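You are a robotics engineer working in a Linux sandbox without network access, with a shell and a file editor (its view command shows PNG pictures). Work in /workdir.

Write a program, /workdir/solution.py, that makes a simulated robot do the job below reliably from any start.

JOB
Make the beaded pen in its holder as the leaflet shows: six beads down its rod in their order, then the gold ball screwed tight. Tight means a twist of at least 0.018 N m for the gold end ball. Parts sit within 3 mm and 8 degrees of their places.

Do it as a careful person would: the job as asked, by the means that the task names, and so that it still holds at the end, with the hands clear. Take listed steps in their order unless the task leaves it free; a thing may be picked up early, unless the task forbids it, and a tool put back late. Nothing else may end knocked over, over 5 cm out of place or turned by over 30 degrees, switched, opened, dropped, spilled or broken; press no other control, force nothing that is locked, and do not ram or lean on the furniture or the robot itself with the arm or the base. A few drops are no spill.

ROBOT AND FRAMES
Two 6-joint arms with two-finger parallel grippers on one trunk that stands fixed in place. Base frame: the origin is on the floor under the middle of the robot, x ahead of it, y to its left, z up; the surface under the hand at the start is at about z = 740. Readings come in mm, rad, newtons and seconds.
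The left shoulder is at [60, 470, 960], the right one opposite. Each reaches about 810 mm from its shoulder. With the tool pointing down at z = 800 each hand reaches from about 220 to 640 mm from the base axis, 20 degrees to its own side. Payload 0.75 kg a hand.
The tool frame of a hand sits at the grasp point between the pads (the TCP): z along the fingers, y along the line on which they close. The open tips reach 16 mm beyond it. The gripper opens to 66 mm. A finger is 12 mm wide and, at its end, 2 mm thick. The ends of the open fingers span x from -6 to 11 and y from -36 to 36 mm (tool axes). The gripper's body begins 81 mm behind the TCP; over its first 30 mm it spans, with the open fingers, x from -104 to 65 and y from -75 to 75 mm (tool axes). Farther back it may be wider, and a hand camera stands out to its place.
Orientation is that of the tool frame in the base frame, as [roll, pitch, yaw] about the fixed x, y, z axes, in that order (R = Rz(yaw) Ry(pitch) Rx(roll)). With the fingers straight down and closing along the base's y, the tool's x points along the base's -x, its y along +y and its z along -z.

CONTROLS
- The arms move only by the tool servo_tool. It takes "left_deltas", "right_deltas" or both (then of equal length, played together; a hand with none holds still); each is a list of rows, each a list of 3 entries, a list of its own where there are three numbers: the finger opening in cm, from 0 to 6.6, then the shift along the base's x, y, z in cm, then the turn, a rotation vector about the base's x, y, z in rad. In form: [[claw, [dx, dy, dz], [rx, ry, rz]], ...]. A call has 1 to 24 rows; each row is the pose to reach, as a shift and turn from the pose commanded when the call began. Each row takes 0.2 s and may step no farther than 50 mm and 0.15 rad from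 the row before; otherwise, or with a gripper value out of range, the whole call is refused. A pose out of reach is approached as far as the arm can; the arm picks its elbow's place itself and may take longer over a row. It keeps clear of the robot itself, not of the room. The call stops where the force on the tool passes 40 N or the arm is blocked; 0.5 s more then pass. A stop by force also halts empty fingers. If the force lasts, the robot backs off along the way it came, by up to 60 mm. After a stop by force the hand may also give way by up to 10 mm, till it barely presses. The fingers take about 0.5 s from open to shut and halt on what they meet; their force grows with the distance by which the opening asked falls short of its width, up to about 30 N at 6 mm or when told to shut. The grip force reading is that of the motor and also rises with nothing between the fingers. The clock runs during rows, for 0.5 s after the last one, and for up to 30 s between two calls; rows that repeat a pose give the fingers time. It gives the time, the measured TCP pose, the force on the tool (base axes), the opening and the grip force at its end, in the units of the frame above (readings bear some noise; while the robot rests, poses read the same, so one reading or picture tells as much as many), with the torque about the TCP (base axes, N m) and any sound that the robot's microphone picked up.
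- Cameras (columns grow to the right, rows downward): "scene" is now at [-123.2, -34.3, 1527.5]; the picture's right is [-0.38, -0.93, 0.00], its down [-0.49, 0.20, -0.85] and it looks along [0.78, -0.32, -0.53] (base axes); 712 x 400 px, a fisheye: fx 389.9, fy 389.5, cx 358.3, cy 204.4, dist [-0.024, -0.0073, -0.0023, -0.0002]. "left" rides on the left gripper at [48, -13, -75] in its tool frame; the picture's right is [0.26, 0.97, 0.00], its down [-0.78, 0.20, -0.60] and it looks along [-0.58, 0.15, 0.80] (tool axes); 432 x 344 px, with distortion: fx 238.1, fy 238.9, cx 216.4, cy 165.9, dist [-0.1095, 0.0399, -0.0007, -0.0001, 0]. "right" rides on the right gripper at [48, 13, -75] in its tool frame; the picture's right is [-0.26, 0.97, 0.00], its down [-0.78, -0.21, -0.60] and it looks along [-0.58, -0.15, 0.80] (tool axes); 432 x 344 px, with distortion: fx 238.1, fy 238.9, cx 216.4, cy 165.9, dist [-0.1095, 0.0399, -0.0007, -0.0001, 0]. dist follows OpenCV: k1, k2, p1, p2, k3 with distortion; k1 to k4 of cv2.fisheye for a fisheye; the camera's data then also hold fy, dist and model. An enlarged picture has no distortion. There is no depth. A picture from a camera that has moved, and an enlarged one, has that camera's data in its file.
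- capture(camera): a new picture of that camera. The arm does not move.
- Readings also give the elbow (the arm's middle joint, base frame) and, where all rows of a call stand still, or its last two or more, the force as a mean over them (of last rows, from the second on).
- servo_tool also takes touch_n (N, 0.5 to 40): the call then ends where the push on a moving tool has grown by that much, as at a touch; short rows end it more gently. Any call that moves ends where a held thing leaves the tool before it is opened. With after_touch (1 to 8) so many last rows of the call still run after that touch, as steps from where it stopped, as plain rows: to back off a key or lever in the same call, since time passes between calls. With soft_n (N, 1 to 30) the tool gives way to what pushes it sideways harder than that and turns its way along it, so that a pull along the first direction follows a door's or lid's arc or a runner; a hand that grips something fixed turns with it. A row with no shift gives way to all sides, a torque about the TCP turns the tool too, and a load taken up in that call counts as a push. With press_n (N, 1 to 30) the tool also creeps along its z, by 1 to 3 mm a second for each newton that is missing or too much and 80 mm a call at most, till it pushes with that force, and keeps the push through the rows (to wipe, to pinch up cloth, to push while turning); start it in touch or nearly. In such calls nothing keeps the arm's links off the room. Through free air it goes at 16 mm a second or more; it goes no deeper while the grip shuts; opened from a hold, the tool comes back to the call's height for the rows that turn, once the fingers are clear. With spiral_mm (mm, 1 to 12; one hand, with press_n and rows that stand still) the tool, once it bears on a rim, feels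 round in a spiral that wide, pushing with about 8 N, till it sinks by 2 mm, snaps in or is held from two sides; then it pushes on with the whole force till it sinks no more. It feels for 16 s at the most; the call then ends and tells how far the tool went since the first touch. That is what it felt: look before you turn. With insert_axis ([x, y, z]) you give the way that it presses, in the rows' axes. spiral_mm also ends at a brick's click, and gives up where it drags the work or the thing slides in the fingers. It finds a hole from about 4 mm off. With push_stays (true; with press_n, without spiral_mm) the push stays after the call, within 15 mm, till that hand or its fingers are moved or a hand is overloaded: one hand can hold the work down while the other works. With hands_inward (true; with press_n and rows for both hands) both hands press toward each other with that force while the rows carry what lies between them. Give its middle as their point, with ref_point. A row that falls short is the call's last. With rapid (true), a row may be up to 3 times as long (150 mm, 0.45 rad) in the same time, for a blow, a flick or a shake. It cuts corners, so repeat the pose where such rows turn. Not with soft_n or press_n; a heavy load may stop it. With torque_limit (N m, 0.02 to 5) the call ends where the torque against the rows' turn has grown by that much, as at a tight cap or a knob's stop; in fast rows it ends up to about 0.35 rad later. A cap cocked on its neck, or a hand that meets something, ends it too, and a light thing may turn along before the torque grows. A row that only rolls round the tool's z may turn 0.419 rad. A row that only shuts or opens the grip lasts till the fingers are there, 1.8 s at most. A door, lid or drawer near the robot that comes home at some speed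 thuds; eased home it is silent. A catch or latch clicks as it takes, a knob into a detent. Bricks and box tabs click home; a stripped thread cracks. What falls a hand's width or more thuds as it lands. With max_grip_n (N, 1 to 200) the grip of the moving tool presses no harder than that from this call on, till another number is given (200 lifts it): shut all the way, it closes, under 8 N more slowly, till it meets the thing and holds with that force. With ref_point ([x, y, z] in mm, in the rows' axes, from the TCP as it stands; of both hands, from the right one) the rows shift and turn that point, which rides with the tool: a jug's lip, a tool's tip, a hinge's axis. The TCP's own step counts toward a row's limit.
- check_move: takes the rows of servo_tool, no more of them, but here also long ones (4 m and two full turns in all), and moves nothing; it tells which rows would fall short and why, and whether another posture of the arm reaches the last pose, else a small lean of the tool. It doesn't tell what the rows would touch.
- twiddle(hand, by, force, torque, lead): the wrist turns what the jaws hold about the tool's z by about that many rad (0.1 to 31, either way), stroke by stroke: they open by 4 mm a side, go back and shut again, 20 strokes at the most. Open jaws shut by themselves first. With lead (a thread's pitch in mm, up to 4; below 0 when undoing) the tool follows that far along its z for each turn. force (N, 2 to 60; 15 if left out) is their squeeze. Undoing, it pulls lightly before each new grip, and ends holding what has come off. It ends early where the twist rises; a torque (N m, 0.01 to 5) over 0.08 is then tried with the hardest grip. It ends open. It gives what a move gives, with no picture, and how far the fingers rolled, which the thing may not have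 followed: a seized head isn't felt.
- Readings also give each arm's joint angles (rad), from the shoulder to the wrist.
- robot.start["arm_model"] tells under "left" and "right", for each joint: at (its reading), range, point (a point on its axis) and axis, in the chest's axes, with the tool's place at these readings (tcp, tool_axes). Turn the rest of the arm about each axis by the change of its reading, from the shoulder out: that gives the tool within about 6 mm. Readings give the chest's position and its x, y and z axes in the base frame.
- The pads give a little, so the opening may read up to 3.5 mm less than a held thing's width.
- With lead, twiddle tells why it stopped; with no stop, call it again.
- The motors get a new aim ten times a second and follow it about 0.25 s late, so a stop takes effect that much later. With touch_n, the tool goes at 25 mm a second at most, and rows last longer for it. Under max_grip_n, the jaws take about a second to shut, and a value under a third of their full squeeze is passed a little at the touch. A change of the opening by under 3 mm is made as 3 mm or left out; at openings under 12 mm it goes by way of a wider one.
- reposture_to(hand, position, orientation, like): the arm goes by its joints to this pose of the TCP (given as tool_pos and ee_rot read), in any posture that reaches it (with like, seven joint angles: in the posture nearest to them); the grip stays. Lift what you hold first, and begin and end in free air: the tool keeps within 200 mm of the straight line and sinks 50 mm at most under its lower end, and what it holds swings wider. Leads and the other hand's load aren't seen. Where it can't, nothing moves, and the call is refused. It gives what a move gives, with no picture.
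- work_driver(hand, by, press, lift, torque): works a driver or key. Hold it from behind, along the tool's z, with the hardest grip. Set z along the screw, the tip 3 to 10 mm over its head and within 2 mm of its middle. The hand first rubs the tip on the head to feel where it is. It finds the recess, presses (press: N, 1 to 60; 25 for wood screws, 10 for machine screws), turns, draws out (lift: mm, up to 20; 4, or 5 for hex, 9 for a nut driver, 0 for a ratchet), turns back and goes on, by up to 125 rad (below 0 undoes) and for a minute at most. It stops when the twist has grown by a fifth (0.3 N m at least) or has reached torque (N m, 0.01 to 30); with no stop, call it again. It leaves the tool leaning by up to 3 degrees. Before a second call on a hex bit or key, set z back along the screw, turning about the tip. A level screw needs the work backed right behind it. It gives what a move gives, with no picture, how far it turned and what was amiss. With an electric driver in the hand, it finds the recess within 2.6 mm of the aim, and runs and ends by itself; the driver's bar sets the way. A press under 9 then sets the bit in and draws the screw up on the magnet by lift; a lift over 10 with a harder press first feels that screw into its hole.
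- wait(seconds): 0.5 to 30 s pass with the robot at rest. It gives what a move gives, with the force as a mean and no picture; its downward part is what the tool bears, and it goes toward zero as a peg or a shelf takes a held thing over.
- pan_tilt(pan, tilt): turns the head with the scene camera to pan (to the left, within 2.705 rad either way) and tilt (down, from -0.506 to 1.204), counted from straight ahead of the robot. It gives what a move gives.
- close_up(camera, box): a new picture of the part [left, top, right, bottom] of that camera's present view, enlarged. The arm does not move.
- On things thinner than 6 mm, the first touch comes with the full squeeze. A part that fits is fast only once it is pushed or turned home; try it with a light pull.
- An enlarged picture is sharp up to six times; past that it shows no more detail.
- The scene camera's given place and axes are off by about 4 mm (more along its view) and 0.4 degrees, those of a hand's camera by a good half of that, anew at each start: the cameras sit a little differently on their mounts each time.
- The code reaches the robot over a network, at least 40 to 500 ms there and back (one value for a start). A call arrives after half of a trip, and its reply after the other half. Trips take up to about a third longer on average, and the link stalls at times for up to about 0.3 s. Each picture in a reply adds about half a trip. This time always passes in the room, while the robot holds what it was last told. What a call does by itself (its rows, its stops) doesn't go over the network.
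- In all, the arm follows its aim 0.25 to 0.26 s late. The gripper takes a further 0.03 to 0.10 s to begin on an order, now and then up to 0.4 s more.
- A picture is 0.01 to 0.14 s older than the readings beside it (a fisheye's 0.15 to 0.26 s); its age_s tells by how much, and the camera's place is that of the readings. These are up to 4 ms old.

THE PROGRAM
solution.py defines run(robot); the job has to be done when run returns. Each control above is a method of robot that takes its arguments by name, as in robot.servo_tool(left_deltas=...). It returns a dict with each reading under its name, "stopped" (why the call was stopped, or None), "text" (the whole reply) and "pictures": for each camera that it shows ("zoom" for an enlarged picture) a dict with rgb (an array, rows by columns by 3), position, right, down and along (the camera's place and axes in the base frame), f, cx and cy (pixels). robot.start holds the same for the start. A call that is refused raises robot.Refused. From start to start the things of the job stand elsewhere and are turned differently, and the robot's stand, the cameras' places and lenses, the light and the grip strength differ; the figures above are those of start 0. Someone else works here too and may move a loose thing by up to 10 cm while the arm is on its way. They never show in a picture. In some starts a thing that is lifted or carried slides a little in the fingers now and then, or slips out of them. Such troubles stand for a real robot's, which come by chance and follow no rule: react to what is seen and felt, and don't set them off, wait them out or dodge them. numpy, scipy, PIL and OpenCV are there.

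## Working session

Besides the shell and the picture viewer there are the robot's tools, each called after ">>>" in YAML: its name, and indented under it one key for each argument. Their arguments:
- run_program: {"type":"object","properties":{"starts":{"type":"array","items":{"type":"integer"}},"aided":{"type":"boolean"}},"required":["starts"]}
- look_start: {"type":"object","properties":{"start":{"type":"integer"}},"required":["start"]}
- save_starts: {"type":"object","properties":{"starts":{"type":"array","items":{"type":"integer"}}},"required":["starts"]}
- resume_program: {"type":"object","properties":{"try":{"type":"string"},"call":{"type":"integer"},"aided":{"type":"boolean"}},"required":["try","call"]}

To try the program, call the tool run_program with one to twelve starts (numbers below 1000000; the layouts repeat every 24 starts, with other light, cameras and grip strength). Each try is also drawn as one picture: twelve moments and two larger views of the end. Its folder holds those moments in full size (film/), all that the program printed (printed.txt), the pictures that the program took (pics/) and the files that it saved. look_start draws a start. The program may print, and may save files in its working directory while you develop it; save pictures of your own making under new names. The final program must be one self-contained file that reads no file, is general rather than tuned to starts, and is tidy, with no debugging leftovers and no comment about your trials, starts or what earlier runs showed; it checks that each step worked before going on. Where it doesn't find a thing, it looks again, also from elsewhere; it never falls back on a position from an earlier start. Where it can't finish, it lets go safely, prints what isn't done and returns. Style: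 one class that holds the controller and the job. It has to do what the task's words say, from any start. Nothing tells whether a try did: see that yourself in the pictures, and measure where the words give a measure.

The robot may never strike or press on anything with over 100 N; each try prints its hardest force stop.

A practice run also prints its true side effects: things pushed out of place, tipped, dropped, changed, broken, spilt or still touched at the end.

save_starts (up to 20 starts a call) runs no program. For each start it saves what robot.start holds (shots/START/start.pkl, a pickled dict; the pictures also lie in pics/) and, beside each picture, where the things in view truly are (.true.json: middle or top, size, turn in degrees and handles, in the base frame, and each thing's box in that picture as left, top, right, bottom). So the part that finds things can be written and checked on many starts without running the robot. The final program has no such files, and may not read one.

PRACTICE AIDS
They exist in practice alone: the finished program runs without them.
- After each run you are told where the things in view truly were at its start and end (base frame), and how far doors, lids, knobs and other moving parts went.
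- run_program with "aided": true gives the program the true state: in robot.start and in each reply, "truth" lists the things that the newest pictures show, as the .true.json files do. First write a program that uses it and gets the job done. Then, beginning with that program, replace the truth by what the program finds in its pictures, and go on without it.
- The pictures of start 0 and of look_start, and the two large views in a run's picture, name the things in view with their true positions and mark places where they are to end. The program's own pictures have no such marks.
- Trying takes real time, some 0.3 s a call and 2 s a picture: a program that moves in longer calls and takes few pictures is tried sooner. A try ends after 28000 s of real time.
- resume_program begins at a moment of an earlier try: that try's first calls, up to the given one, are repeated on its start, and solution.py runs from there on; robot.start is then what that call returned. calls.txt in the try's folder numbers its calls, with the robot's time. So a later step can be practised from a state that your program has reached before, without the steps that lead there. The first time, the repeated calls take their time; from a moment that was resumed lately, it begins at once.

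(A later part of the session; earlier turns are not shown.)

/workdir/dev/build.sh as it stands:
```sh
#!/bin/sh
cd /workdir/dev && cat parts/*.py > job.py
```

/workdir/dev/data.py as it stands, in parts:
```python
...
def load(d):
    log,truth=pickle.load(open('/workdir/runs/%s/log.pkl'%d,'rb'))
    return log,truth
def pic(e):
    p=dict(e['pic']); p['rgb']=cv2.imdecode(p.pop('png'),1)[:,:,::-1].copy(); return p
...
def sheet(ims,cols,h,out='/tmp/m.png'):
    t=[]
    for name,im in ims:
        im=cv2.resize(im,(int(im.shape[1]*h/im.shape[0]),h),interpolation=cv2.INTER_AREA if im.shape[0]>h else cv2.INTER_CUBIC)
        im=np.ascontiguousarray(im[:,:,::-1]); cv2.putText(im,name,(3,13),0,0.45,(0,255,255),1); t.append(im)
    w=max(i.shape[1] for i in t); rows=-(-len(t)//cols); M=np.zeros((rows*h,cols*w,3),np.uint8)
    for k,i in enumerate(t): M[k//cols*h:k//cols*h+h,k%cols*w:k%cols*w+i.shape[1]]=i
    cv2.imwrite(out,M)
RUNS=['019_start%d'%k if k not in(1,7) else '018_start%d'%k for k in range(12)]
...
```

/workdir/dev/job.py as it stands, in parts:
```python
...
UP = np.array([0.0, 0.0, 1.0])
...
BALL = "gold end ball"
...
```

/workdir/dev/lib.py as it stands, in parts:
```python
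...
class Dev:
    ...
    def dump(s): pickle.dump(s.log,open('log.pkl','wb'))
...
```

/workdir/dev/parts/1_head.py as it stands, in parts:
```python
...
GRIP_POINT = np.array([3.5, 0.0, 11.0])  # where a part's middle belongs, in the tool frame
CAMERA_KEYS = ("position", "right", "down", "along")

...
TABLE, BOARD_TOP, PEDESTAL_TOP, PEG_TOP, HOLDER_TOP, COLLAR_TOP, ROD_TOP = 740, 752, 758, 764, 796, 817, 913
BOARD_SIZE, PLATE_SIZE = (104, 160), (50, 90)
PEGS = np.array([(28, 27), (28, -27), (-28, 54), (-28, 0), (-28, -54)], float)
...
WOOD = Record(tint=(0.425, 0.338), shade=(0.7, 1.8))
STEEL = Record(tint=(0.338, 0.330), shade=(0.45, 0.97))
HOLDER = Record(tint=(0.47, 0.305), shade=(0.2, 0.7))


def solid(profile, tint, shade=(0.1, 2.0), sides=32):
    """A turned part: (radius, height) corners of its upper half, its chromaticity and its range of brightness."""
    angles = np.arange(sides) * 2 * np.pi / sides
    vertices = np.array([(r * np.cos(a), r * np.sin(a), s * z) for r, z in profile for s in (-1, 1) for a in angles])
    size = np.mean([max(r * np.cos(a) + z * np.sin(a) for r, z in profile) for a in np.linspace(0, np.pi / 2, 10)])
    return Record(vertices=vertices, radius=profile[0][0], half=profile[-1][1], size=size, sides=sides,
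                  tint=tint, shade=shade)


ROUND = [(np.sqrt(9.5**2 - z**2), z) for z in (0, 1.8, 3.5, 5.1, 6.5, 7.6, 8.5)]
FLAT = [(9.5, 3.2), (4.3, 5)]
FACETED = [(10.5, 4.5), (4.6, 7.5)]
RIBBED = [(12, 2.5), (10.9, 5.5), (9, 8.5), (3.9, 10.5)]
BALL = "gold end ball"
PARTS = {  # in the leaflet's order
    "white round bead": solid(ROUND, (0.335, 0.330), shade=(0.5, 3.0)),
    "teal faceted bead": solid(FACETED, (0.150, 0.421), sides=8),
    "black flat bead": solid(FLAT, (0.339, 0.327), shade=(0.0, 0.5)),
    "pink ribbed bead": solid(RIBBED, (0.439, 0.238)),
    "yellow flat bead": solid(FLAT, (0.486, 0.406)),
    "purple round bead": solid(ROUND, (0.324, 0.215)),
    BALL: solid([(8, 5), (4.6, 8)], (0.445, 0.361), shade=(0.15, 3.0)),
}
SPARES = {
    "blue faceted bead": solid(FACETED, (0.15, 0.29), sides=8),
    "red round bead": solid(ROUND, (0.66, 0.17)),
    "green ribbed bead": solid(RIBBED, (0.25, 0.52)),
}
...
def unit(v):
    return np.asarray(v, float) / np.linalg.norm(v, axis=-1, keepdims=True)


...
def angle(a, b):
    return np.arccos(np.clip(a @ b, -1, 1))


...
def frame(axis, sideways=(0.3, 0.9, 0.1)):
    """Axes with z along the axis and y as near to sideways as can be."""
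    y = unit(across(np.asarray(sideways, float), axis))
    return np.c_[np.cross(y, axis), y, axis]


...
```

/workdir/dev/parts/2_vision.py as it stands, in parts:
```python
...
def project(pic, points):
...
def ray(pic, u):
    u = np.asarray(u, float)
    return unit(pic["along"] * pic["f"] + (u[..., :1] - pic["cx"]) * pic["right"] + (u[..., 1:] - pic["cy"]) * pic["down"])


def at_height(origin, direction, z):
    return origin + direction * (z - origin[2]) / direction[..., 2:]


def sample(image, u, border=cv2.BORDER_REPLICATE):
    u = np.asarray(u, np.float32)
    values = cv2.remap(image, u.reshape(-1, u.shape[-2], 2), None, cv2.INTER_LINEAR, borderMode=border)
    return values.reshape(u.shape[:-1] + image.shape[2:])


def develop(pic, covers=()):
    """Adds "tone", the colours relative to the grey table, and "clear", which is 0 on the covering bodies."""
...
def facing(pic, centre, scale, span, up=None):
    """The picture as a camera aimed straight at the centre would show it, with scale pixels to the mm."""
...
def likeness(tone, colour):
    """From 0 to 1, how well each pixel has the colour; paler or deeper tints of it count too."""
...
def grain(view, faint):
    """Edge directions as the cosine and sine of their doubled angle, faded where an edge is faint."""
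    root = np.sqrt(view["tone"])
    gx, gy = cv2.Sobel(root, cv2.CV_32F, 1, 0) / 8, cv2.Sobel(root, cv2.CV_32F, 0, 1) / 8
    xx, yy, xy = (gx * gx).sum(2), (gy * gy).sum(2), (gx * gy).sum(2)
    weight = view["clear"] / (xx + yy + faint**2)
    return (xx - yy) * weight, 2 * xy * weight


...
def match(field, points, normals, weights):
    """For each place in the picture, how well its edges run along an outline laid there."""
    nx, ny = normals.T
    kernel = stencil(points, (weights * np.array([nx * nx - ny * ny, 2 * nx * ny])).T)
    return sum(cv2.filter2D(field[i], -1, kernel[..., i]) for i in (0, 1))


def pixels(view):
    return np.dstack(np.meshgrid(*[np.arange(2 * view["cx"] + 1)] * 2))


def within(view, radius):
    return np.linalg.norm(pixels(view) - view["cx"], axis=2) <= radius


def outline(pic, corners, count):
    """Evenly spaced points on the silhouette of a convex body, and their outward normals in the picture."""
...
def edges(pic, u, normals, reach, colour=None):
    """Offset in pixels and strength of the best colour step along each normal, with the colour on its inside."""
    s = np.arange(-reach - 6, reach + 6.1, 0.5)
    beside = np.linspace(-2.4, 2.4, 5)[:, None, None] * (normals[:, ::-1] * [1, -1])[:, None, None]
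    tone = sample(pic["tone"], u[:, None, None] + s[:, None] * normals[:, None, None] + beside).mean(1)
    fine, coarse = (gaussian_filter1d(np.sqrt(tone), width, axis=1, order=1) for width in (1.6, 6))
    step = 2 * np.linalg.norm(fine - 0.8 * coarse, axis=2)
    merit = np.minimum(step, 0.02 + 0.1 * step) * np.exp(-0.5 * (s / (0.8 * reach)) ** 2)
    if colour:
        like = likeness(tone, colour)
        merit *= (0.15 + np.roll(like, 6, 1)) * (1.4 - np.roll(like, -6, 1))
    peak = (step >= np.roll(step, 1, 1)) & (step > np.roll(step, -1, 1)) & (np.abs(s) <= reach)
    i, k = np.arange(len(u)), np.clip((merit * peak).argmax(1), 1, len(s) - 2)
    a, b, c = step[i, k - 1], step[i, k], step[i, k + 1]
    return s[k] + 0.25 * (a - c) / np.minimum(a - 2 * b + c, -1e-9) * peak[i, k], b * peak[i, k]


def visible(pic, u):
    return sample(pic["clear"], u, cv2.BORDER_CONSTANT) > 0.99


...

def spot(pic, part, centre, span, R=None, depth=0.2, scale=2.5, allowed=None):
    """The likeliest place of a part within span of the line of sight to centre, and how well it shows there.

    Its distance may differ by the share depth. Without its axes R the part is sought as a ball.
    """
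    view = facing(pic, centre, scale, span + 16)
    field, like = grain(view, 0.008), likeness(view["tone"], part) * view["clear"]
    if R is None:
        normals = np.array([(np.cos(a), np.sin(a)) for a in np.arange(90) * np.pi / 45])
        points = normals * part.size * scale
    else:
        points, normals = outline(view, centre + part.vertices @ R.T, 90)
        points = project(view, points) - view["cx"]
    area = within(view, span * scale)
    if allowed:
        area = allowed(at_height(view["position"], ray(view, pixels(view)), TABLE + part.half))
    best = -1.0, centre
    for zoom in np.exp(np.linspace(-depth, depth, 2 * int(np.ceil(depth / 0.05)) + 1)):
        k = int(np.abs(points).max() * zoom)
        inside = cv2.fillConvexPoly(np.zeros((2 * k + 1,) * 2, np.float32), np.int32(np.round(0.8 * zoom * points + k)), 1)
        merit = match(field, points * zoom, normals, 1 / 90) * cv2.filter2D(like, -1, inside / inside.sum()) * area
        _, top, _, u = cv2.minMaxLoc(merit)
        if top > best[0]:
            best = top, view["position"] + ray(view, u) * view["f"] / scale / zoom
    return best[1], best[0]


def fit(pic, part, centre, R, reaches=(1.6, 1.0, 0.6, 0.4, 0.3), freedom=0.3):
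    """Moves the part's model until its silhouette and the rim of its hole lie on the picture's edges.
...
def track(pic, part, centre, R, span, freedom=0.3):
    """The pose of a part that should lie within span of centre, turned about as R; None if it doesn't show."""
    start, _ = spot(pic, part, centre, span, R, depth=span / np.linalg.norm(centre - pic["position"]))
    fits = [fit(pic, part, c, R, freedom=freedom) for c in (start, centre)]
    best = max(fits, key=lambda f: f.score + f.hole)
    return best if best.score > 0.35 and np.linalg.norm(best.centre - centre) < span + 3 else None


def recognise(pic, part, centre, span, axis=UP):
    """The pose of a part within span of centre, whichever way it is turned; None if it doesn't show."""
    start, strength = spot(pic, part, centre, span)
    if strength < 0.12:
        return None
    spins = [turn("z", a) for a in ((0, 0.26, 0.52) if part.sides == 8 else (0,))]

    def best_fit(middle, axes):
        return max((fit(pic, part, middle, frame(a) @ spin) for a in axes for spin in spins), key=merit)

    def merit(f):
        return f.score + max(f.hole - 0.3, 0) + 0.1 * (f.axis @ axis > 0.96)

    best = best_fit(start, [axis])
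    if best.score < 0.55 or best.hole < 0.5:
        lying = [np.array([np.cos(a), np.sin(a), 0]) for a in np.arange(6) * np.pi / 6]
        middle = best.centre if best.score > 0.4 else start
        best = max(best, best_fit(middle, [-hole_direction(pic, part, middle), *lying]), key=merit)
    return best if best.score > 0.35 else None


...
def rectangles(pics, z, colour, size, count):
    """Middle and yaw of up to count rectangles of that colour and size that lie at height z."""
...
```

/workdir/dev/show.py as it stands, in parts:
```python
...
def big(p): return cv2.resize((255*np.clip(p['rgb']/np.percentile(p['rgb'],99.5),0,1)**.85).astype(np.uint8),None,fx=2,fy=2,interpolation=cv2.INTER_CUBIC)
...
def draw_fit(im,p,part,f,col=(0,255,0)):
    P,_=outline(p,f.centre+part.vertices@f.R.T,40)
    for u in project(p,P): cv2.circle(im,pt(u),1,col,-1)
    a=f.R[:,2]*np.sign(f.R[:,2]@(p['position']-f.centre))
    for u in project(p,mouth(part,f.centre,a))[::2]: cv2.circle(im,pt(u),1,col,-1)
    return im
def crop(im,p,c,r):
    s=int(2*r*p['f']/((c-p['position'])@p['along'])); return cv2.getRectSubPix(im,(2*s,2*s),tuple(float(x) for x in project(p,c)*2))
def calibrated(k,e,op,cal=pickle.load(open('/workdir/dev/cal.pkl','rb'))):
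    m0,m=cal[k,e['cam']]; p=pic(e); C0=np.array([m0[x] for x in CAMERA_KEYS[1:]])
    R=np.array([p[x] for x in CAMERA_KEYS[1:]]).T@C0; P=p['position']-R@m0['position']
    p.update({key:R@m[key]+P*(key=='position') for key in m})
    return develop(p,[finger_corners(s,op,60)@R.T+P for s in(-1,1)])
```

```bash
cd /workdir && sed -i 's/STEEL = Record(tint=(0.338, 0.330), shade=(0.45, 0.97))/STEEL = Record(tint=(0.342, 0.333), shade=(0.55, 0.95))/' dev/parts/1_head.py && dev/build.sh && cat > dev/t_survey.py <<'E'
import sys,time; sys.path.insert(0,'/workdir/dev')
from show import *
np.set_printoptions(precision=1,suppress=True,linewidth=170)
cols={}
for k in range(12):
    log,truth=load(RUNS[k]); pen=np.array(truth['pink pen blank']['centre']); t0=time.time()
    pics=[develop(pic(e)) for e in log if e['name'][:4]=='tile']
    B=rectangles(pics,BOARD_TOP,WOOD,BOARD_SIZE,3); H=rectangles(pics,TABLE+5,HOLDER,PLATE_SIZE,2)
    tb=[t for n,t in truth.items() if 'board' in n]
    s=f"{k} pen "+' '.join(f"{h.merit:.2f}{(h.middle-pen)[:2]}{np.degrees(h.yaw):.0f}" for h in H)+' boards'
    for b in B:
        t=min(tb,key=lambda t:np.linalg.norm(t['centre']-b.middle)); s+=f" {b.merit:.2f}{(b.middle-t['centre'])[:2]}{np.degrees(b.yaw)-t['yaw']-90:.0f}"
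    t1=time.time()
    for n,part in {**PARTS,**SPARES}.items():
        if n not in truth: continue
        c=np.array(truth[n]['centre']); ok=lambda P:(P[...,0]>260)&(P[...,0]<730)
        def sp(al): return max([(*spot(p,part,np.array([480,y,745.]),290,scale=1.3,depth=.2,allowed=al),p) for p,y in zip(pics,(260,-180))],key=lambda x:x[1])
        f,m,p=sp(ok); f=at_height(p['position'],f-p['position'],c[2]); c0=at_height(p['position'],c-p['position'],750)
        g,m2,_=sp(lambda P:ok(P)&(np.linalg.norm(P[...,:2]-c0[:2],axis=-1)>30))
        s+=f" {n[:2]}{m:.2f}/{m2:.2f}"+('' if np.linalg.norm(f-c)<16 else '!!')
        u=project(p,c+(H[0].middle-pen)*[1,1,0] if H else c).round().astype(int)
        if (u>5).all() and (u<705).all(): t=p['tone'][u[1]-3:u[1]+4,u[0]-3:u[0]+4].reshape(-1,3).mean(0); cols.setdefault(n,[]).append([*(t/t.sum())[:2],t.mean()])
    print(s)
print(t1-t0,(time.time()-t1)/2)
for n in SPARES: print(n,np.median(cols[n],0)*100)
E
python3 dev/t_survey.py
```

```text
0 pen  boards 0.72[ 0. -1.]0 0.67[ 3. -4.]0 wh0.94/0.44 te0.85/0.00 bl0.82/0.04 pi0.76/0.40 ye0.85/0.14 pu0.87/0.15 go0.64/0.48 bl0.43/0.00 re0.36/0.00 gr0.61/0.00
1 pen  boards 0.82[ 5. -1.]0 0.66[ 2. -1.]-1 wh0.91/0.48 te0.85/0.00 bl0.81/0.07 pi0.48/0.36 ye0.81/0.16 pu0.85/0.04 go0.64/0.42 bl0.40/0.00 re0.36/0.00 gr0.60/0.00
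2 pen  boards 0.81[1. 1.]0 0.70[-2. -1.]0 wh0.86/0.42 te0.79/0.00 bl0.77/0.06 pi0.78/0.37 ye0.83/0.18 pu0.83/0.04 go0.72/0.47 bl0.41/0.00 re0.34/0.00 gr0.56/0.00
3 pen  boards 0.80[-7. -5.]0 0.68[-4. -4.]0 wh0.70/0.42 te0.72/0.72!! bl0.78/0.08 pi0.68/0.40 ye0.61/0.16 pu0.86/0.07 go0.65/0.45 bl0.39/0.00 re0.28/0.00 gr0.55/0.00
4 pen  boards 0.73[ 7. -1.]1 0.67[ 8. -2.]0 wh0.91/0.91!! te0.82/0.00 bl0.79/0.04 pi0.80/0.41 ye0.84/0.18 pu0.85/0.05 go0.70/0.48 bl0.41/0.00 re0.36/0.00 gr0.56/0.00
5 pen  boards 0.74[ 8. -1.]1 0.67[10. -5.]1 wh0.90/0.47!! te0.80/0.00 bl0.81/0.06 pi0.82/0.40 ye0.82/0.18 pu0.84/0.05 go0.75/0.46 bl0.46/0.00 re0.36/0.00 gr0.63/0.00
6 pen  boards 0.80[5. 9.]0 0.67[2. 7.]-1 wh0.88/0.46 te0.82/0.00 bl0.78/0.05 pi0.82/0.42 ye0.80/0.17 pu0.89/0.14 go0.70/0.49 bl0.45/0.00 re0.30/0.00 gr0.57/0.00
7 pen  boards 0.80[7. 6.]-3 0.69[ 3. 12.]0 wh0.89/0.44 te0.84/0.00 bl0.83/0.09 pi0.79/0.39 ye0.87/0.18 pu0.87/0.11 go0.72/0.42 bl0.46/0.00 re0.42/0.00 gr0.59/0.01
8 pen  boards 0.74[ 0. -6.]1 0.72[ 0. -4.]0 wh0.94/0.44 te0.79/0.00 bl0.78/0.09 pi0.79/0.42 ye0.82/0.18 pu0.91/0.04 go0.75/0.50 bl0.43/0.00 re0.33/0.00 gr0.58/0.00
9 pen  boards 0.81[ 5. -3.]0 0.70[ 5. -3.]0 wh0.92/0.47 te0.76/0.00 bl0.79/0.05 pi0.77/0.40 ye0.82/0.16 pu0.85/0.04 go0.66/0.48 bl0.37/0.00 re0.33/0.00 gr0.53/0.00
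10 pen  boards 0.80[ 1. -3.]0 0.69[-2. -1.]-1 wh0.91/0.45 te0.82/0.00 bl0.78/0.07 pi0.78/0.41 ye0.84/0.18 pu0.87/0.04 go0.70/0.48 bl0.44/0.00 re0.41/0.00 gr0.61/0.00
11 pen  boards 0.82[-1.  5.]0 0.67[-1.  3.]-1 wh0.90/0.47 te0.79/0.00 bl0.82/0.06 pi0.77/0.42 ye0.80/0.17 pu0.90/0.04 go0.75/0.75!! bl0.45/0.00 re0.34/0.00 gr0.62/0.00
1.6811208724975586 15.200882077217102
blue faceted bead [20.8 28.2 56. ]
red round bead [57.2 20.6 57.9]
green ribbed bead [27.2 46.9 63.5]
```

```bash
cd /workdir && cat > /tmp/a.py <<'E'
import sys,time; sys.path.insert(0,'/workdir/dev')
from show import *
np.set_printoptions(precision=1,suppress=True,linewidth=170)
ims=[]
for k in range(0,12):
    log,truth=load(RUNS[k]); pen=np.array(truth['pink pen blank']['centre'])
    p=develop(pic([e for e in log if e['name']=='pen'][0]))
    x,y=np.meshgrid(np.arange(-50,90,.7),np.arange(70,-70,-.7)); P=np.dstack([pen[0]+x,pen[1]+y,745+0*x]); u=project(p,P)
    t=sample(p['tone'],u); m=(np.abs(x+10)<6)&(np.abs(np.abs(y)-30)<6); t=np.median(t[m],0); print(np.r_[(t/t.sum())[:2],t.mean()]*100,truth['pink pen blank']['yaw'],end='; ')
    if k%2==0: ims.append((str(k),sample(p['rgb'],u)))
sheet(ims,6,200)
E
python3 /tmp/a.py
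```

```text
[43.6 31.7 33.3] -90.0; [43.6 32.  35.6] -90.0; [43.5 31.7 33.4] -90.0; [42.4 31.5 31.8] -90.0; [43.2 31.8 36.5] -90.0; [43.2 31.7 37.7] -90.0; [42.7 31.8 35.6] -90.0; [43.8 31.7 33.1] -90.0; [43.3 31.8 33.4] -90.0; [43.5 31.9 35.5] -90.0; [43.7 31.7 32.8] -90.0; [43.2 31.7 33.4] -90.0; 
```

View /tmp/m.png

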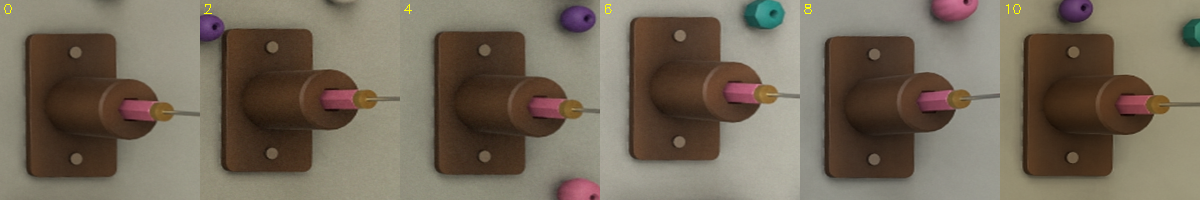

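```bash
cd /workdir && python3 - <<'E'
s=open('dev/parts/1_head.py').read()
s=s.replace("(104, 160), (50, 90)","(104, 160), (62, 100)").replace("HOLDER = Record(tint=(0.47, 0.305), shade=(0.2, 0.7))","HOLDER = Record(tint=(0.433, 0.317), shade=(0.2, 0.62))")
s=s.replace("(0.15, 0.29), sides","(0.205, 0.282), sides").replace("(0.66, 0.17)","(0.572, 0.206)").replace("(0.25, 0.52)","(0.272, 0.469)")
s=s.replace('CAMERA_KEYS =','CIRCLE = np.array([(np.cos(a), np.sin(a)) for a in np.arange(90) * np.pi / 45])\nCAMERA_KEYS =')
open('dev/parts/1_head.py','w').write(s)
s=open('dev/parts/2_vision.py').read()
s=s.replace("def spot(pic, part, centre, span, R=None, depth=0.2, scale=2.5, allowed=None):","def spot(pic, part, centre, span, R=None, depth=0.2):")
s=s.replace('''    view = facing(pic, centre, scale, span + 16)
''','''    scale = 2.5
    view = facing(pic, centre, scale, span + 16)
''')
s=s.replace('''    if R is None:
        normals = np.array([(np.cos(a), np.sin(a)) for a in np.arange(90) * np.pi / 45])
        points = normals * part.size * scale
    else:
''','''    points, normals = CIRCLE * part.size * scale, CIRCLE
    if R is not None:
''')
s=s.replace('''    area = within(view, span * scale)
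    if allowed:
        area = allowed(at_height(view["position"], ray(view, pixels(view)), TABLE + part.half))
    best = -1.0, centre''','''    area, best = within(view, span * scale), (-1.0, centre)''')
s+='''

def scatter(pic, centre, span):
    """Places round the centre where a bead or the ball may lie, as (merit, name, line of sight)."""
    scale = 1.3
    view = facing(pic, centre, scale, span)
    field, sights = grain(view, 0.008), ray(view, pixels(view))
    radii = 7 * 1.06 ** np.arange(20)
    rings = np.array([match(field, CIRCLE * r, CIRCLE, 1 / 90) for r in radii])
    rings = np.maximum(rings, np.maximum(np.roll(rings, 1, 0), np.roll(rings, -1, 0)))
    places = at_height(view["position"], sights, BOARD_TOP)
    on_table = (places[..., 0] > 250) & (places[..., 0] < 730) & (sights[..., 2] < 0)
    pixels_per_mm = view["f"] / np.linalg.norm(places - view["position"], axis=2)
    found = []
    for name, part in {**PARTS, **SPARES}.items():
        index = np.clip(np.round(np.log(part.size * pixels_per_mm / 7) / np.log(1.06)), 1, 18).astype(int)
        like = cv2.blur(likeness(view["tone"], part) * view["clear"], (int(1.3 * scale * part.size),) * 2)
        merit = np.take_along_axis(rings, index[None], 0)[0] * like * on_table
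        peaks = np.argwhere((merit > 0.25) & (merit == cv2.dilate(merit, np.ones((21, 21)))))
        found += [Record(merit=merit[i, j], name=name, origin=view["position"], sight=sights[i, j]) for i, j in peaks]
    return found
'''
s=s.replace("may lie, as (merit, name, line of sight).","may lie, each as a line of sight with its merit.")
open('dev/parts/2_vision.py','w').write(s)
E
dev/build.sh; cat > dev/t_survey.py <<'E'
import sys,time; sys.path.insert(0,'/workdir/dev')
from show import *
np.set_printoptions(precision=1,suppress=True,linewidth=170)
for k in range(12):
    log,truth=load(RUNS[k]); pen=np.array(truth['pink pen blank']['centre']); t0=time.time()
    pics=[develop(pic(e)) for e in log if e['name'][:4]=='tile']
    H=rectangles(pics,TABLE+5,HOLDER,PLATE_SIZE,2)
    s=f"{k} pen "+' '.join(f"{h.merit:.2f}{(h.middle-pen)[:2]}{np.degrees(h.yaw):.0f}" for h in H)
    t1=time.time(); C=sum([scatter(p,np.array([480,y,745.]),290) for p,y in zip(pics,(260,-180))],[]); t2=time.time()
    kept=[]
    for c in sorted(C,key=lambda c:-c.merit):
        c.at=at_height(c.origin,c.sight,750)
        if all(np.linalg.norm(c.at-o.at)>12 for o in kept): kept.append(c)
    for n in {**PARTS,**SPARES}:
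        cs=[c for c in kept if c.name==n]; t=np.array(truth[n]['centre'])
        s+=f" {n[:2]}"+'/'.join(f'{c.merit*100:.0f}' for c in cs[:2])+('' if cs and np.linalg.norm(at_height(cs[0].origin,cs[0].sight,t[2])-t)<18 else '!!')
    print(s)
print(t1-t0,t2-t1)
E
python3 dev/t_survey.py
```

```text
0 pen 0.85[-1. -4.]0 wh93/36 te83 bl82 pi73/32 ye83 pu87 go62/45 bl85 re84 gr88
1 pen 0.82[ 1. -2.]0 wh91/47 te87 bl81 pi44/30 ye80 pu85 go68/41 bl82 re83 gr88
2 pen 0.83[-3.  0.]0 wh83/43 te76 bl79 pi77/30 ye79 pu83 go72/41 bl82 re81 gr85
3 pen 0.83[-7. -4.]0 wh60/43 te71!! bl77 pi66/33 ye56 pu85 go63/39 bl79 re83 gr87
4 pen 0.84[ 5. -2.]0 wh91/37!! te81 bl80 pi79/30 ye81 pu86 go69/42 bl87 re83 gr85
5 pen 0.85[ 7. -4.]0 wh88/44 te79 bl73 pi80/32 ye82 pu83 go75/38 bl82 re82 gr88
6 pen 0.83[3. 8.]0 wh82/41 te81 bl79 pi81/31 ye78 pu90 go67/41 bl84 re83 gr86
7 pen 0.87[-1. 12.]0 wh82/39 te85 bl79 pi78/33 ye83 pu87 go72/43 bl87 re83 gr87
8 pen 0.85[-1. -4.]0 wh92/44 te78 bl78 pi78/29 ye80 pu91 go74/42 bl84 re82 gr86
9 pen 0.84[ 3. -4.]0 wh91/47 te78 bl81 pi77/34 ye78 pu85 go65/38 bl84 re81 gr85
10 pen 0.84[-3. -2.]0 wh87/45 te80 bl77 pi76/34 ye81 pu87 go70/43 bl83 re81 gr87
11 pen 0.85[-3.  4.]0 wh88/46 te76 bl80 pi76/32 ye81 pu90 go73/41!! bl84 re82 gr88
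0.7675237655639648 4.497358322143555
```

```bash
cd /workdir && cat > dev/t_fit.py <<'E'
import sys,time; sys.path.insert(0,'/workdir/dev')
from show import *
np.set_printoptions(precision=2,suppress=True,linewidth=170)
ims=[];out=[]
for k in range(int(sys.argv[1]),12,2):
    log,truth=load(RUNS[k]); f=None
    for e in log:
        if e['name'][:4] not in('far_','near'): continue
        n=e['part']; part=PARTS[n]; t=[t for t in e['truth'] if t['name']==n]; t=t[0] if t else truth[n]; c=np.array(t['centre'])
        p=calibrated(k,e,36); t0=time.time()
        if e['name'][:4]=='far_':
            f=recognise(p,part,c,26); g=f; pf=p
        elif f: 
            g=track(p,part,f.centre,f.R,6)
            if g: out.append((n,k,f.score,f.hole,g.score,g.hole,(g.centre-f.centre)@unit(f.centre-p['position']),np.linalg.norm(g.centre-f.centre),np.degrees(angle(f.axis,g.axis)),np.degrees(np.arccos(abs(g.axis[2]))),t['tilt']))
        else: continue
        odd=not g or g.score<.55 or (g.hole<.45 and n!=BALL) or abs(g.axis[2])<.99 or t['tilt']>5 or (e['name'][:4]=='near' and out[-1][7]>3)
        if odd:
            im=big(p)
            if g: draw_fit(im,p,part,g)
            ims.append((f"{k}{e['name'][:1]} "+(f"{g.score:.2f} {g.hole:.2f} {np.degrees(np.arccos(g.axis[2])):.0f}" if g else 'none'),crop(im,p,g.centre if g else c,16 if g else 30)))
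pickle.dump((out,ims),open('/tmp/f%s.pkl'%sys.argv[1],'wb'))
E
cat > dev/t_fit2.py <<'E'
import sys,time; sys.path.insert(0,'/workdir/dev')
from show import *
np.set_printoptions(precision=2,suppress=True,linewidth=170)
a,b=[pickle.load(open('/tmp/f%d.pkl'%i,'rb')) for i in(0,1)]; out=a[0]+b[0]; sheet(a[1]+b[1],7,200)
for n in PARTS:
    o=np.array([x[2:] for x in out if x[0]==n]); print(n[:6],len(o),'median',np.median(o,0)[:8],'min',o.min(0)[:4],'sd depth',o[:,4].std().round(2))
E
(python3 dev/t_fit.py 0 & python3 dev/t_fit.py 1; wait); python3 dev/t_fit2.py
```

```text
white  9 median [ 0.8   0.78  0.75  0.65 -0.07  1.02  3.17  4.69] min [0.36 0.12 0.36 0.36] sd depth 2.51
teal f 12 median [0.87 0.63 0.89 0.64 0.04 0.8  0.91 2.36] min [0.59 0.18 0.65 0.03] sd depth 2.33
black  12 median [ 0.97  0.71  0.97  0.66 -0.36  0.77  0.24  2.89] min [0.85 0.59 0.56 0.55] sd depth 0.24
pink r 12 median [0.74 0.84 0.68 0.85 0.51 1.15 0.44 3.1 ] min [0.54 0.53 0.57 0.44] sd depth 0.44
yellow 12 median [ 0.89  0.79  0.89  0.76 -0.2   0.79  0.49  3.14] min [0.75 0.68 0.75 0.6 ] sd depth 0.32
purple 12 median [ 0.88  0.78  0.88  0.79 -0.39  1.06  0.28  2.09] min [0.79 0.44 0.79 0.27] sd depth 0.32
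gold e 11 median [ 0.74  0.    0.75  0.   -0.34  1.4   1.35  5.11] min [0.64 0.   0.56 0.  ] sd depth 0.85
```

View /tmp/m.png

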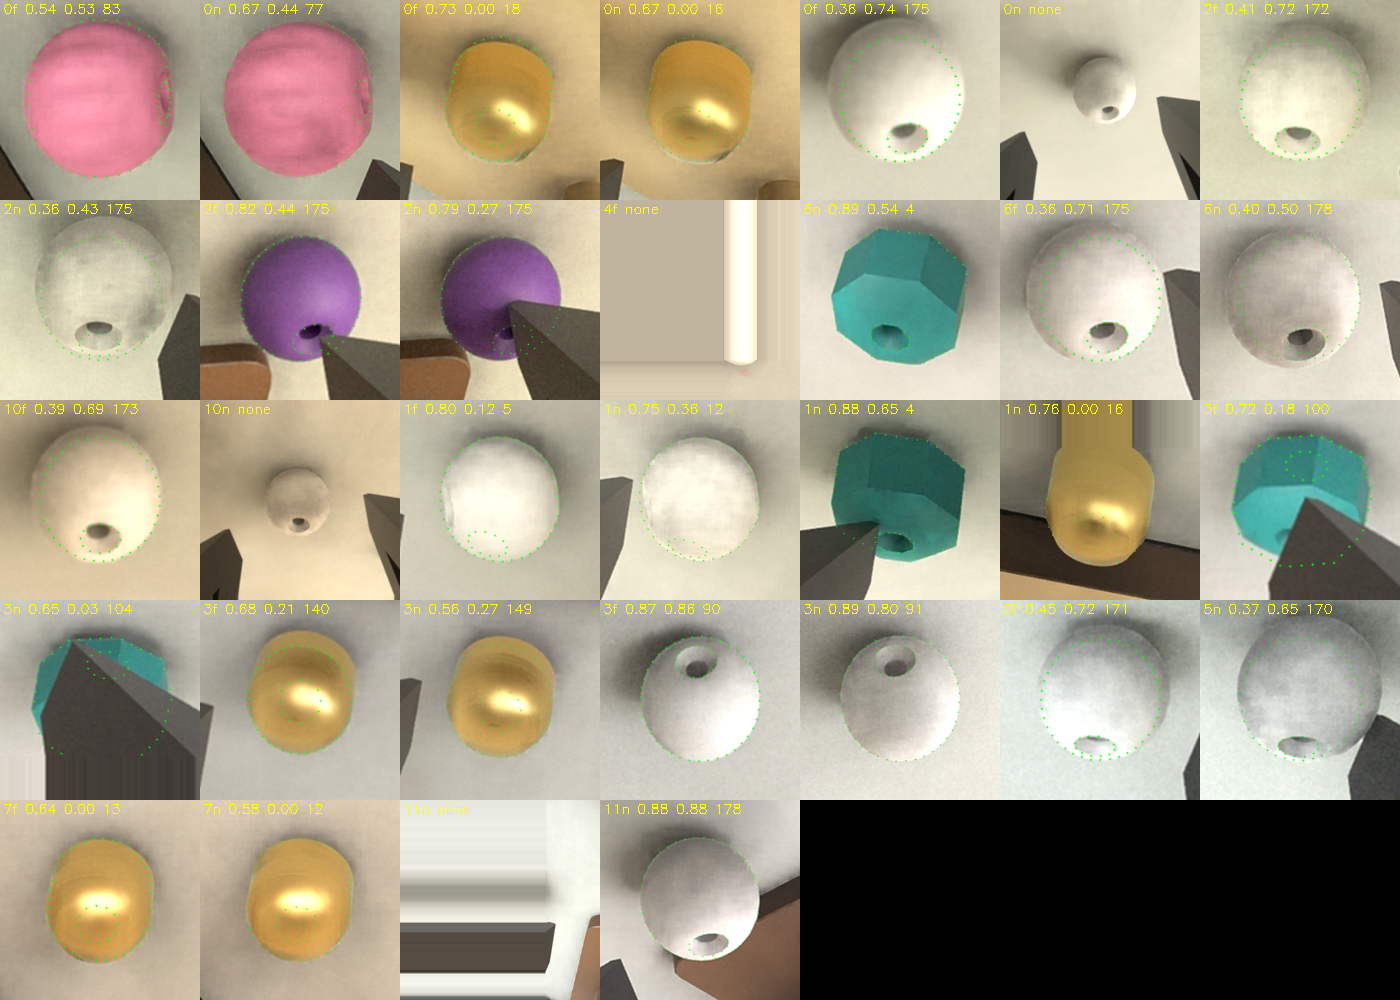

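```bash
cd /workdir && python3 - <<'E'
s=open('dev/parts/2_vision.py').read()
s=s.replace('''    root = np.sqrt(view["tone"])
''','''    root = np.sqrt(view["tone"])
    root -= 0.9 * cv2.GaussianBlur(root, (0, 0), 3)
''')
s=s.replace('''The likeliest place of a part within span of the line of sight to centre, and how well it shows there.''','''The likeliest places of a part within span of the line of sight to centre, the best first.''')
s=s.replace("area, best = within(view, span * scale), (-1.0, centre)","area, found = within(view, span * scale), []")
s=s.replace('''        if top > best[0]:
            best = top, view["position"] + ray(view, u) * view["f"] / scale / zoom
    return best[1], best[0]''','''        found.append((top, view["position"] + ray(view, u) * view["f"] / scale / zoom))
    return [place for top, place in sorted(found, key=lambda f: -f[0])[:4] if top > 0.1]''')
s=s.replace('''    start, _ = spot(pic, part, centre, span, R, depth=span / np.linalg.norm(centre - pic["position"]))
    fits = [fit(pic, part, c, R, freedom=freedom) for c in (start, centre)]''','''    starts = spot(pic, part, centre, span, R, depth=span / np.linalg.norm(centre - pic["position"]))
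    fits = [fit(pic, part, start, R, freedom=freedom) for start in (centre, *starts[:2])]''')
s=s.replace('''    start, strength = spot(pic, part, centre, span)
    if strength < 0.12:
        return None''','''    starts = spot(pic, part, centre, span)
    if not starts:
        return None''')
s=s.replace('''    def best_fit(middle, axes):
        return max((fit(pic, part, middle, frame(a) @ spin) for a in axes for spin in spins), key=merit)''','''    def best_fit(middles, axes):
        return max((fit(pic, part, m, frame(a) @ spin) for m, a, spin in product(middles, axes, spins)), key=merit)''')
s=s.replace("best = best_fit(start, [axis])","best = best_fit(starts, [axis])").replace("if best.score > 0.4 else start\n","if best.score > 0.4 else starts[0]\n").replace("best_fit(middle, [-hole","best_fit([middle], [-hole")
open('dev/parts/2_vision.py','w').write(s)
E
dev/build.sh; cat > /tmp/g.py <<'E'
import sys,time; sys.path.insert(0,'/workdir/dev')
from show import *
from scipy.optimize import minimize
np.set_printoptions(precision=2,suppress=True,linewidth=170)
P=[];part=PARTS[BALL]
for k in (0,2,3,4,5,6,7,8,9,10):
    log,truth=load(RUNS[k])
    for e in log:
        if e['name'] in('far_gold','near_gold'):
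            p=calibrated(k,e,36); s=spot(p,part,np.array(truth[BALL]['centre']),26); P.append((p,max([fit(p,part,c,frame(UP),freedom=.02) for c in s],key=lambda f:f.score)))
a=np.arange(32)*np.pi/16
def setm(x):
    prof=[(x[0],-8),(8,x[1]),(8,x[2]),(x[3],x[4]),(x[5],8)]; part.vertices=np.array([(r*np.cos(t),r*np.sin(t),z) for r,z in prof for t in a])
def cost(x,show=False):
    setm(x); fs=[fit(p,part,f.centre,f.R,reaches=(1,.5,.4),freedom=.02) for p,f in P]; c=-np.mean([f.score for f in fs])
    if show: print(np.array(x),round(c,3),np.degrees([angle(fit(p,part,f.centre,f.R).axis,UP) for (p,_),f in zip(P,fs)]).round())
    return c
x0=np.array([4.6,-5,5,6.3,6.5,4.6]) if sys.argv[1]=='0' else np.array([6,-6,3,6.5,6.5,3.5]); cost(x0,True)
r=minimize(cost,x0,method='Nelder-Mead',options=dict(initial_simplex=np.vstack([x0,x0+.7*np.eye(6)]),maxfev=220)); cost(r.x,True)
if sys.argv[1]=='0':
    sheet([('',crop(draw_fit(big(p),p,part,g),p,g.centre,12)) for p,f in P[1::2] for g in [fit(p,part,f.centre,f.R,freedom=.02)]],5,280)
E
(python3 /tmp/g.py 0 & python3 /tmp/g.py 1; wait)
```

```text
[ 6.  -6.   3.   6.5  6.5  3.5] -0.655 [ 1. 16.  4.  4. 13.  4.  4.  3.  5.  7.  2.  2.  2.  7.  2.  5.  3.  2.  2.  1.]
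[ 4.82 -4.86  3.32  6.16  6.75  3.7 ] -0.878 [4. 4. 2. 1. 2. 2. 1. 1. 4. 4. 3. 3. 2. 1. 2. 1. 1. 2. 1. 0.]
[ 4.6 -5.   5.   6.3  6.5  4.6] -0.74 [ 4.  5.  1.  1. 16. 18.  0.  2.  4.  5.  3.  3.  9.  4.  7.  6.  1.  0.  0.  1.]
[ 3.92 -4.16  4.05  6.15  7.53  4.33] -0.877 [3. 5. 2. 0. 3. 2. 1. 1. 4. 4. 3. 3. 2. 2. 1. 1. 1. 2. 1. 0.]
```

View /tmp/m.png

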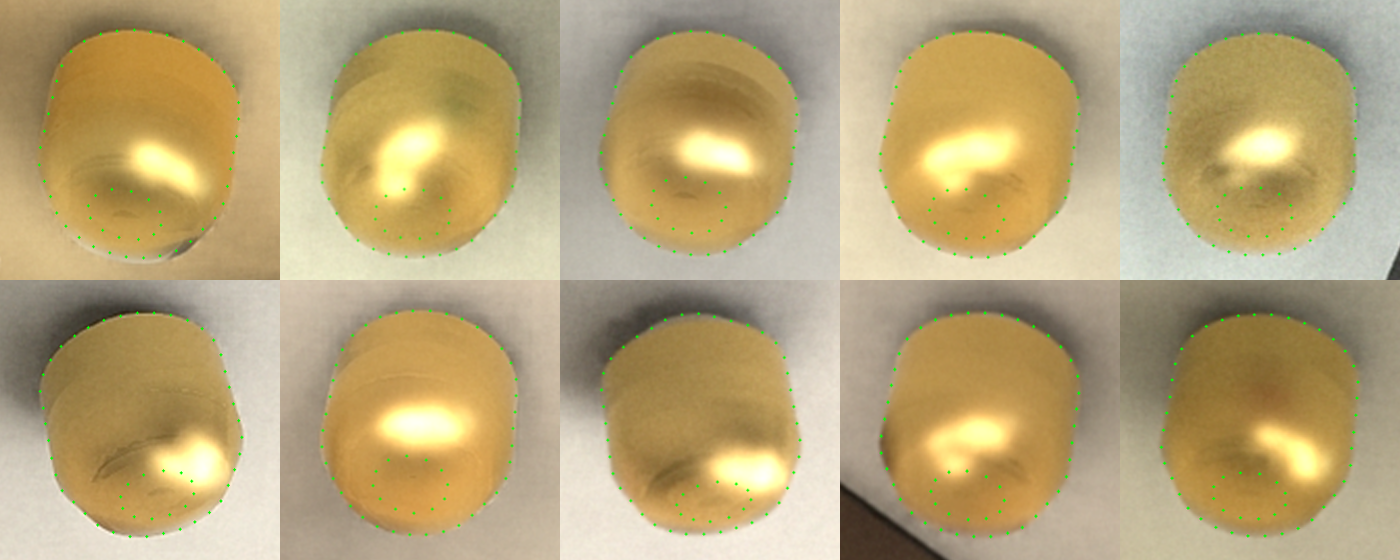

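```bash
cd /workdir && sed -e 's/prof=\[(x\[0\],-8).*(x\[5\],8)\];/prof=[(r,s*z) for r,z in((8,x[0]),(x[1],x[2]),(x[3],8)) for s in(1,-1)];/' -e 's/^x0=.*; cost/x0=np.array([4.1,6.3,6.6,4.2] if sys.argv[1]=="0" else [3.2,6.5,6.,3.]); cost/' -e 's/np.eye(6)/np.eye(4)/; s/maxfev=220/maxfev=110/' /tmp/g.py > /tmp/g2.py; (python3 /tmp/g2.py 0 & python3 /tmp/g2.py 1; wait)
```

```text
[4.1 6.3 6.6 4.2] -0.645 [ 8.  4.  7.  7.  2.  2.  8.  9.  6.  6.  3. 10.  2.  2.  6.  5.  3. 10.  0.  3.]
[4.89 5.81 7.08 4.1 ] -0.762 [ 2.  3.  1.  1. 15.  1.  1.  1.  4.  5.  3.  3. 13.  9.  0.  1.  2.  3.  1.  0.]
[3.2 6.5 6.  3. ] -0.532 [ 5.  5.  7.  1. 12.  1.  6.  7.  9.  3.  7.  4. 15.  2. 12.  7.  8.  4. 10.  9.]
[3.41 6.21 6.78 3.  ] -0.718 [7. 7. 2. 1. 3. 1. 2. 2. 4. 4. 3. 3. 8. 3. 3. 3. 3. 1. 2. 2.]
```

```bash
cd /workdir && python3 - <<'E'
s=open('dev/parts/1_head.py').read()
a=s.index('def solid'); b=s.index('BALL = ')
s=s[:a]+'''def solid(profile, tint, shade=(0.1, 2.0), sides=32):
    """A turned part, from the (radius, height) corners of its profile, its chromaticity and its range of brightness."""
    angles = np.arange(sides) * 2 * np.pi / sides
    vertices = np.array([(r * np.cos(a), r * np.sin(a), z) for r, z in profile for a in angles])
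    size = np.mean([max(r * np.cos(a) + z * np.sin(a) for r, z in profile) for a in np.linspace(0, np.pi / 2, 10)])
    radius, half = np.max(profile, 0)
    return Record(vertices=vertices, radius=radius, half=half, size=size, sides=sides, tint=tint, shade=shade)


def mirrored(*corners):
    return [(r, side * z) for r, z in corners for side in (-1, 1)]


ROUND = mirrored(*[(np.sqrt(9.5**2 - z**2), z) for z in (0.9, 2.7, 4.4, 5.9, 7.3, 8.5)])
FLAT = mirrored((9.5, 3.2), (4.3, 5))
FACETED = mirrored((10.5, 4.5), (4.6, 7.5))
RIBBED = mirrored((12, 2.5), (10.9, 5.5), (9, 8.5), (3.9, 10.5))
'''+s[b:]
s=s.replace("solid([(8, 5), (4.6, 8)], (0.445","solid([(4.4, -8), (8, -4.5), (8, 3.7), (6.15, 7.1), (4, 8)], (0.445")
open('dev/parts/1_head.py','w').write(s)
E
dev/build.sh; (python3 dev/t_fit.py 0 & python3 dev/t_fit.py 1; wait); python3 dev/t_fit2.py
```

```text
white  11 median [0.82 0.81 0.79 0.83 0.02 0.94 0.42 2.94] min [0.75 0.12 0.74 0.35] sd depth 0.34
teal f 12 median [0.88 0.67 0.89 0.64 0.09 0.89 0.73 2.47] min [0.8  0.15 0.69 0.  ] sd depth 2.1
black  11 median [ 0.97  0.71  0.96  0.64 -0.33  0.78  0.2   3.35] min [0.85 0.59 0.57 0.55] sd depth 0.26
pink r 12 median [0.74 0.84 0.68 0.85 0.43 1.01 0.44 3.08] min [0.54 0.5  0.55 0.46] sd depth 0.5
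yellow 12 median [ 0.89  0.8   0.89  0.75 -0.22  0.81  0.59  3.11] min [0.75 0.71 0.76 0.6 ] sd depth 0.34
purple 12 median [ 0.89  0.78  0.89  0.8  -0.42  1.11  0.26  2.16] min [0.8  0.45 0.77 0.31] sd depth 0.35
gold e 11 median [ 0.92  0.    0.88  0.   -0.28  1.1   0.77  1.88] min [0.74 0.   0.79 0.  ] sd depth 0.48
```

View /tmp/m.png

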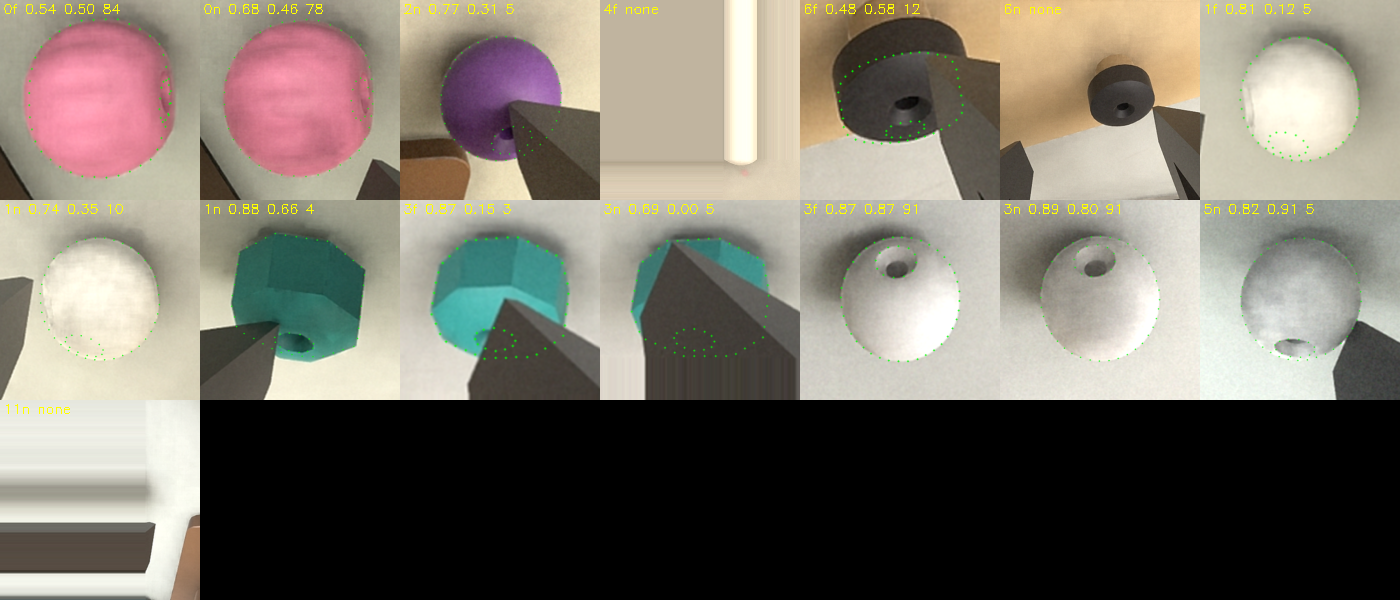

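```bash
cd /workdir && python3 - <<'E'
s=open('dev/parts/2_vision.py').read()
s=s.replace('''    fine, coarse = (gaussian_filter1d(np.sqrt(tone), width, axis=1, order=1) for width in (1.6, 6))
    step = 2 * np.linalg.norm(fine - 0.8 * coarse, axis=2)''','''    fine, coarse = (gaussian_filter1d(tone, width, axis=1, order=1) for width in (1.6, 6))
    step = np.linalg.norm((fine - 0.8 * coarse) / np.sqrt(tone.mean(1, keepdims=True)), axis=2)''')
s=s.replace('''    starts = spot(pic, part, centre, span)
    if not''','''    starts = spot(pic, part, centre, span, frame(axis))[:3] + spot(pic, part, centre, span)[:2]
    if not''')
s=s.replace("key=lambda f: -f[0])[:4] if","key=lambda f: -f[0]) if")
open('dev/parts/2_vision.py','w').write(s)
E
dev/build.sh; (python3 dev/t_fit.py 0 & python3 dev/t_fit.py 1; wait); python3 dev/t_fit2.py
cat > dev/t_prof.py <<'E'
import sys,time; sys.path.insert(0,'/workdir/dev')
from show import *
from scipy.optimize import minimize
np.set_printoptions(precision=2,suppress=True,linewidth=170)
M={'teal':(lambda x:mirrored((10.5,x[0]),(x[1],7.5)),[4.5,4.6]),'yell':(lambda x:mirrored((9.5,x[0]),(x[1],5)),[3.2,4.3]),'blac':(lambda x:mirrored((9.5,x[0]),(x[1],5)),[3.2,4.3]),
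'pink':(lambda x:mirrored((x[4],x[0]),(x[1],5.5),(x[2],8.5),(x[3],10.5)),[2.5,10.9,9,3.9,12]),'gold':(lambda x:[(x[0],-8),(8,-4.5),(8,x[1]),(x[2],7.1),(x[3],8)],[4.4,3.7,6.15,4])}
for n in sys.argv[1:]:
    name=[k for k in PARTS if k[:4]==n][0]; part=PARTS[name]; fn,x0=M[n]; P=[]
    for k in range(12):
        log,truth=load(RUNS[k]); pair=[]
        for e in log:
            if e['name'] in('far_'+n,'near_'+n) and truth[name]['tilt']<5:
                p=calibrated(k,e,36); f=recognise(p,part,np.array(truth[name]['centre']),26)
                if f and f.score>.6 and abs(f.axis[2])>.98 and visible(p,project(p,outline(p,f.centre+part.vertices@f.R.T,30)[0])).all(): pair.append((p,f))
        if len(pair)==2: P+=pair
    def cost(x,show=False):
        part.vertices=solid(fn(x),0,sides=part.sides).vertices; fs=[fit(p,part,f.centre,f.R,reaches=(.8,.5,.4)) for p,f in P]
        d=np.mean([(g.centre-f.centre)@unit(f.centre-p[0]['position']) for f,g,p in zip(fs[::2],fs[1::2],P[1::2])])
        c=-np.mean([f.score+.3*f.hole for f in fs])
        if show: print(n,len(P),np.array(x),round(c,3),'depth',round(d,2),np.degrees([np.arccos(abs(f.axis[2])) for f in fs]).mean().round(1))
        return c
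    cost(x0,True); r=minimize(cost,x0,method='Nelder-Mead',options=dict(initial_simplex=np.vstack([x0,x0+.3*np.eye(len(x0))]),maxfev=28*len(x0))); cost(r.x,True)
E
(python3 dev/t_prof.py teal yell blac gold & python3 dev/t_prof.py pink; wait)
```

```text
white  11 median [ 0.82  0.82  0.79  0.85 -0.08  0.88  0.41  2.81] min [0.75 0.12 0.74 0.35] sd depth 0.33
teal f 12 median [0.89 0.7  0.9  0.66 0.06 0.79 0.25 2.38] min [0.77 0.15 0.69 0.  ] sd depth 2.07
black  12 median [ 0.97  0.74  0.97  0.69 -0.25  0.74  0.25  2.9 ] min [0.86 0.59 0.57 0.59] sd depth 0.27
pink r 12 median [0.74 0.84 0.69 0.85 0.55 1.17 0.44 3.02] min [0.62 0.14 0.55 0.27] sd depth 0.69
yellow 12 median [ 0.92  0.84  0.91  0.76 -0.14  0.8   0.43  2.9 ] min [0.8  0.76 0.77 0.63] sd depth 0.34
purple 12 median [ 0.88  0.77  0.88  0.77 -0.32  1.07  0.2   2.25] min [0.79 0.45 0.78 0.31] sd depth 0.32
gold e 11 median [ 0.93  0.    0.89  0.   -0.25  1.21  0.52  2.01] min [0.7  0.   0.78 0.  ] sd depth 0.45
pink 16 [ 2.5 10.9  9.   3.9 12. ] -0.968 depth 0.48 2.2
pink 16 [ 2.36 10.9   8.92  4.18 11.97] -0.986 depth 0.53 2.2
teal 20 [4.5 4.6] -1.107 depth 0.09 2.2
teal 20 [4.63 5.36] -1.129 depth -0.04 2.3
yell 22 [3.2 4.3] -1.131 depth -0.06 2.7
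yell 22 [3.07 4.29] -1.145 depth 0.01 2.5
blac 16 [3.2 4.3] -1.17 depth -0.32 2.3
blac 16 [3.05 4.52] -1.18 depth -0.19 2.0
gold 20 [4.4  3.7  6.15 4.  ] -0.89 depth -0.4 2.0
gold 20 [4.35 3.7  6.16 4.1 ] -0.891 depth -0.42 2.0
```

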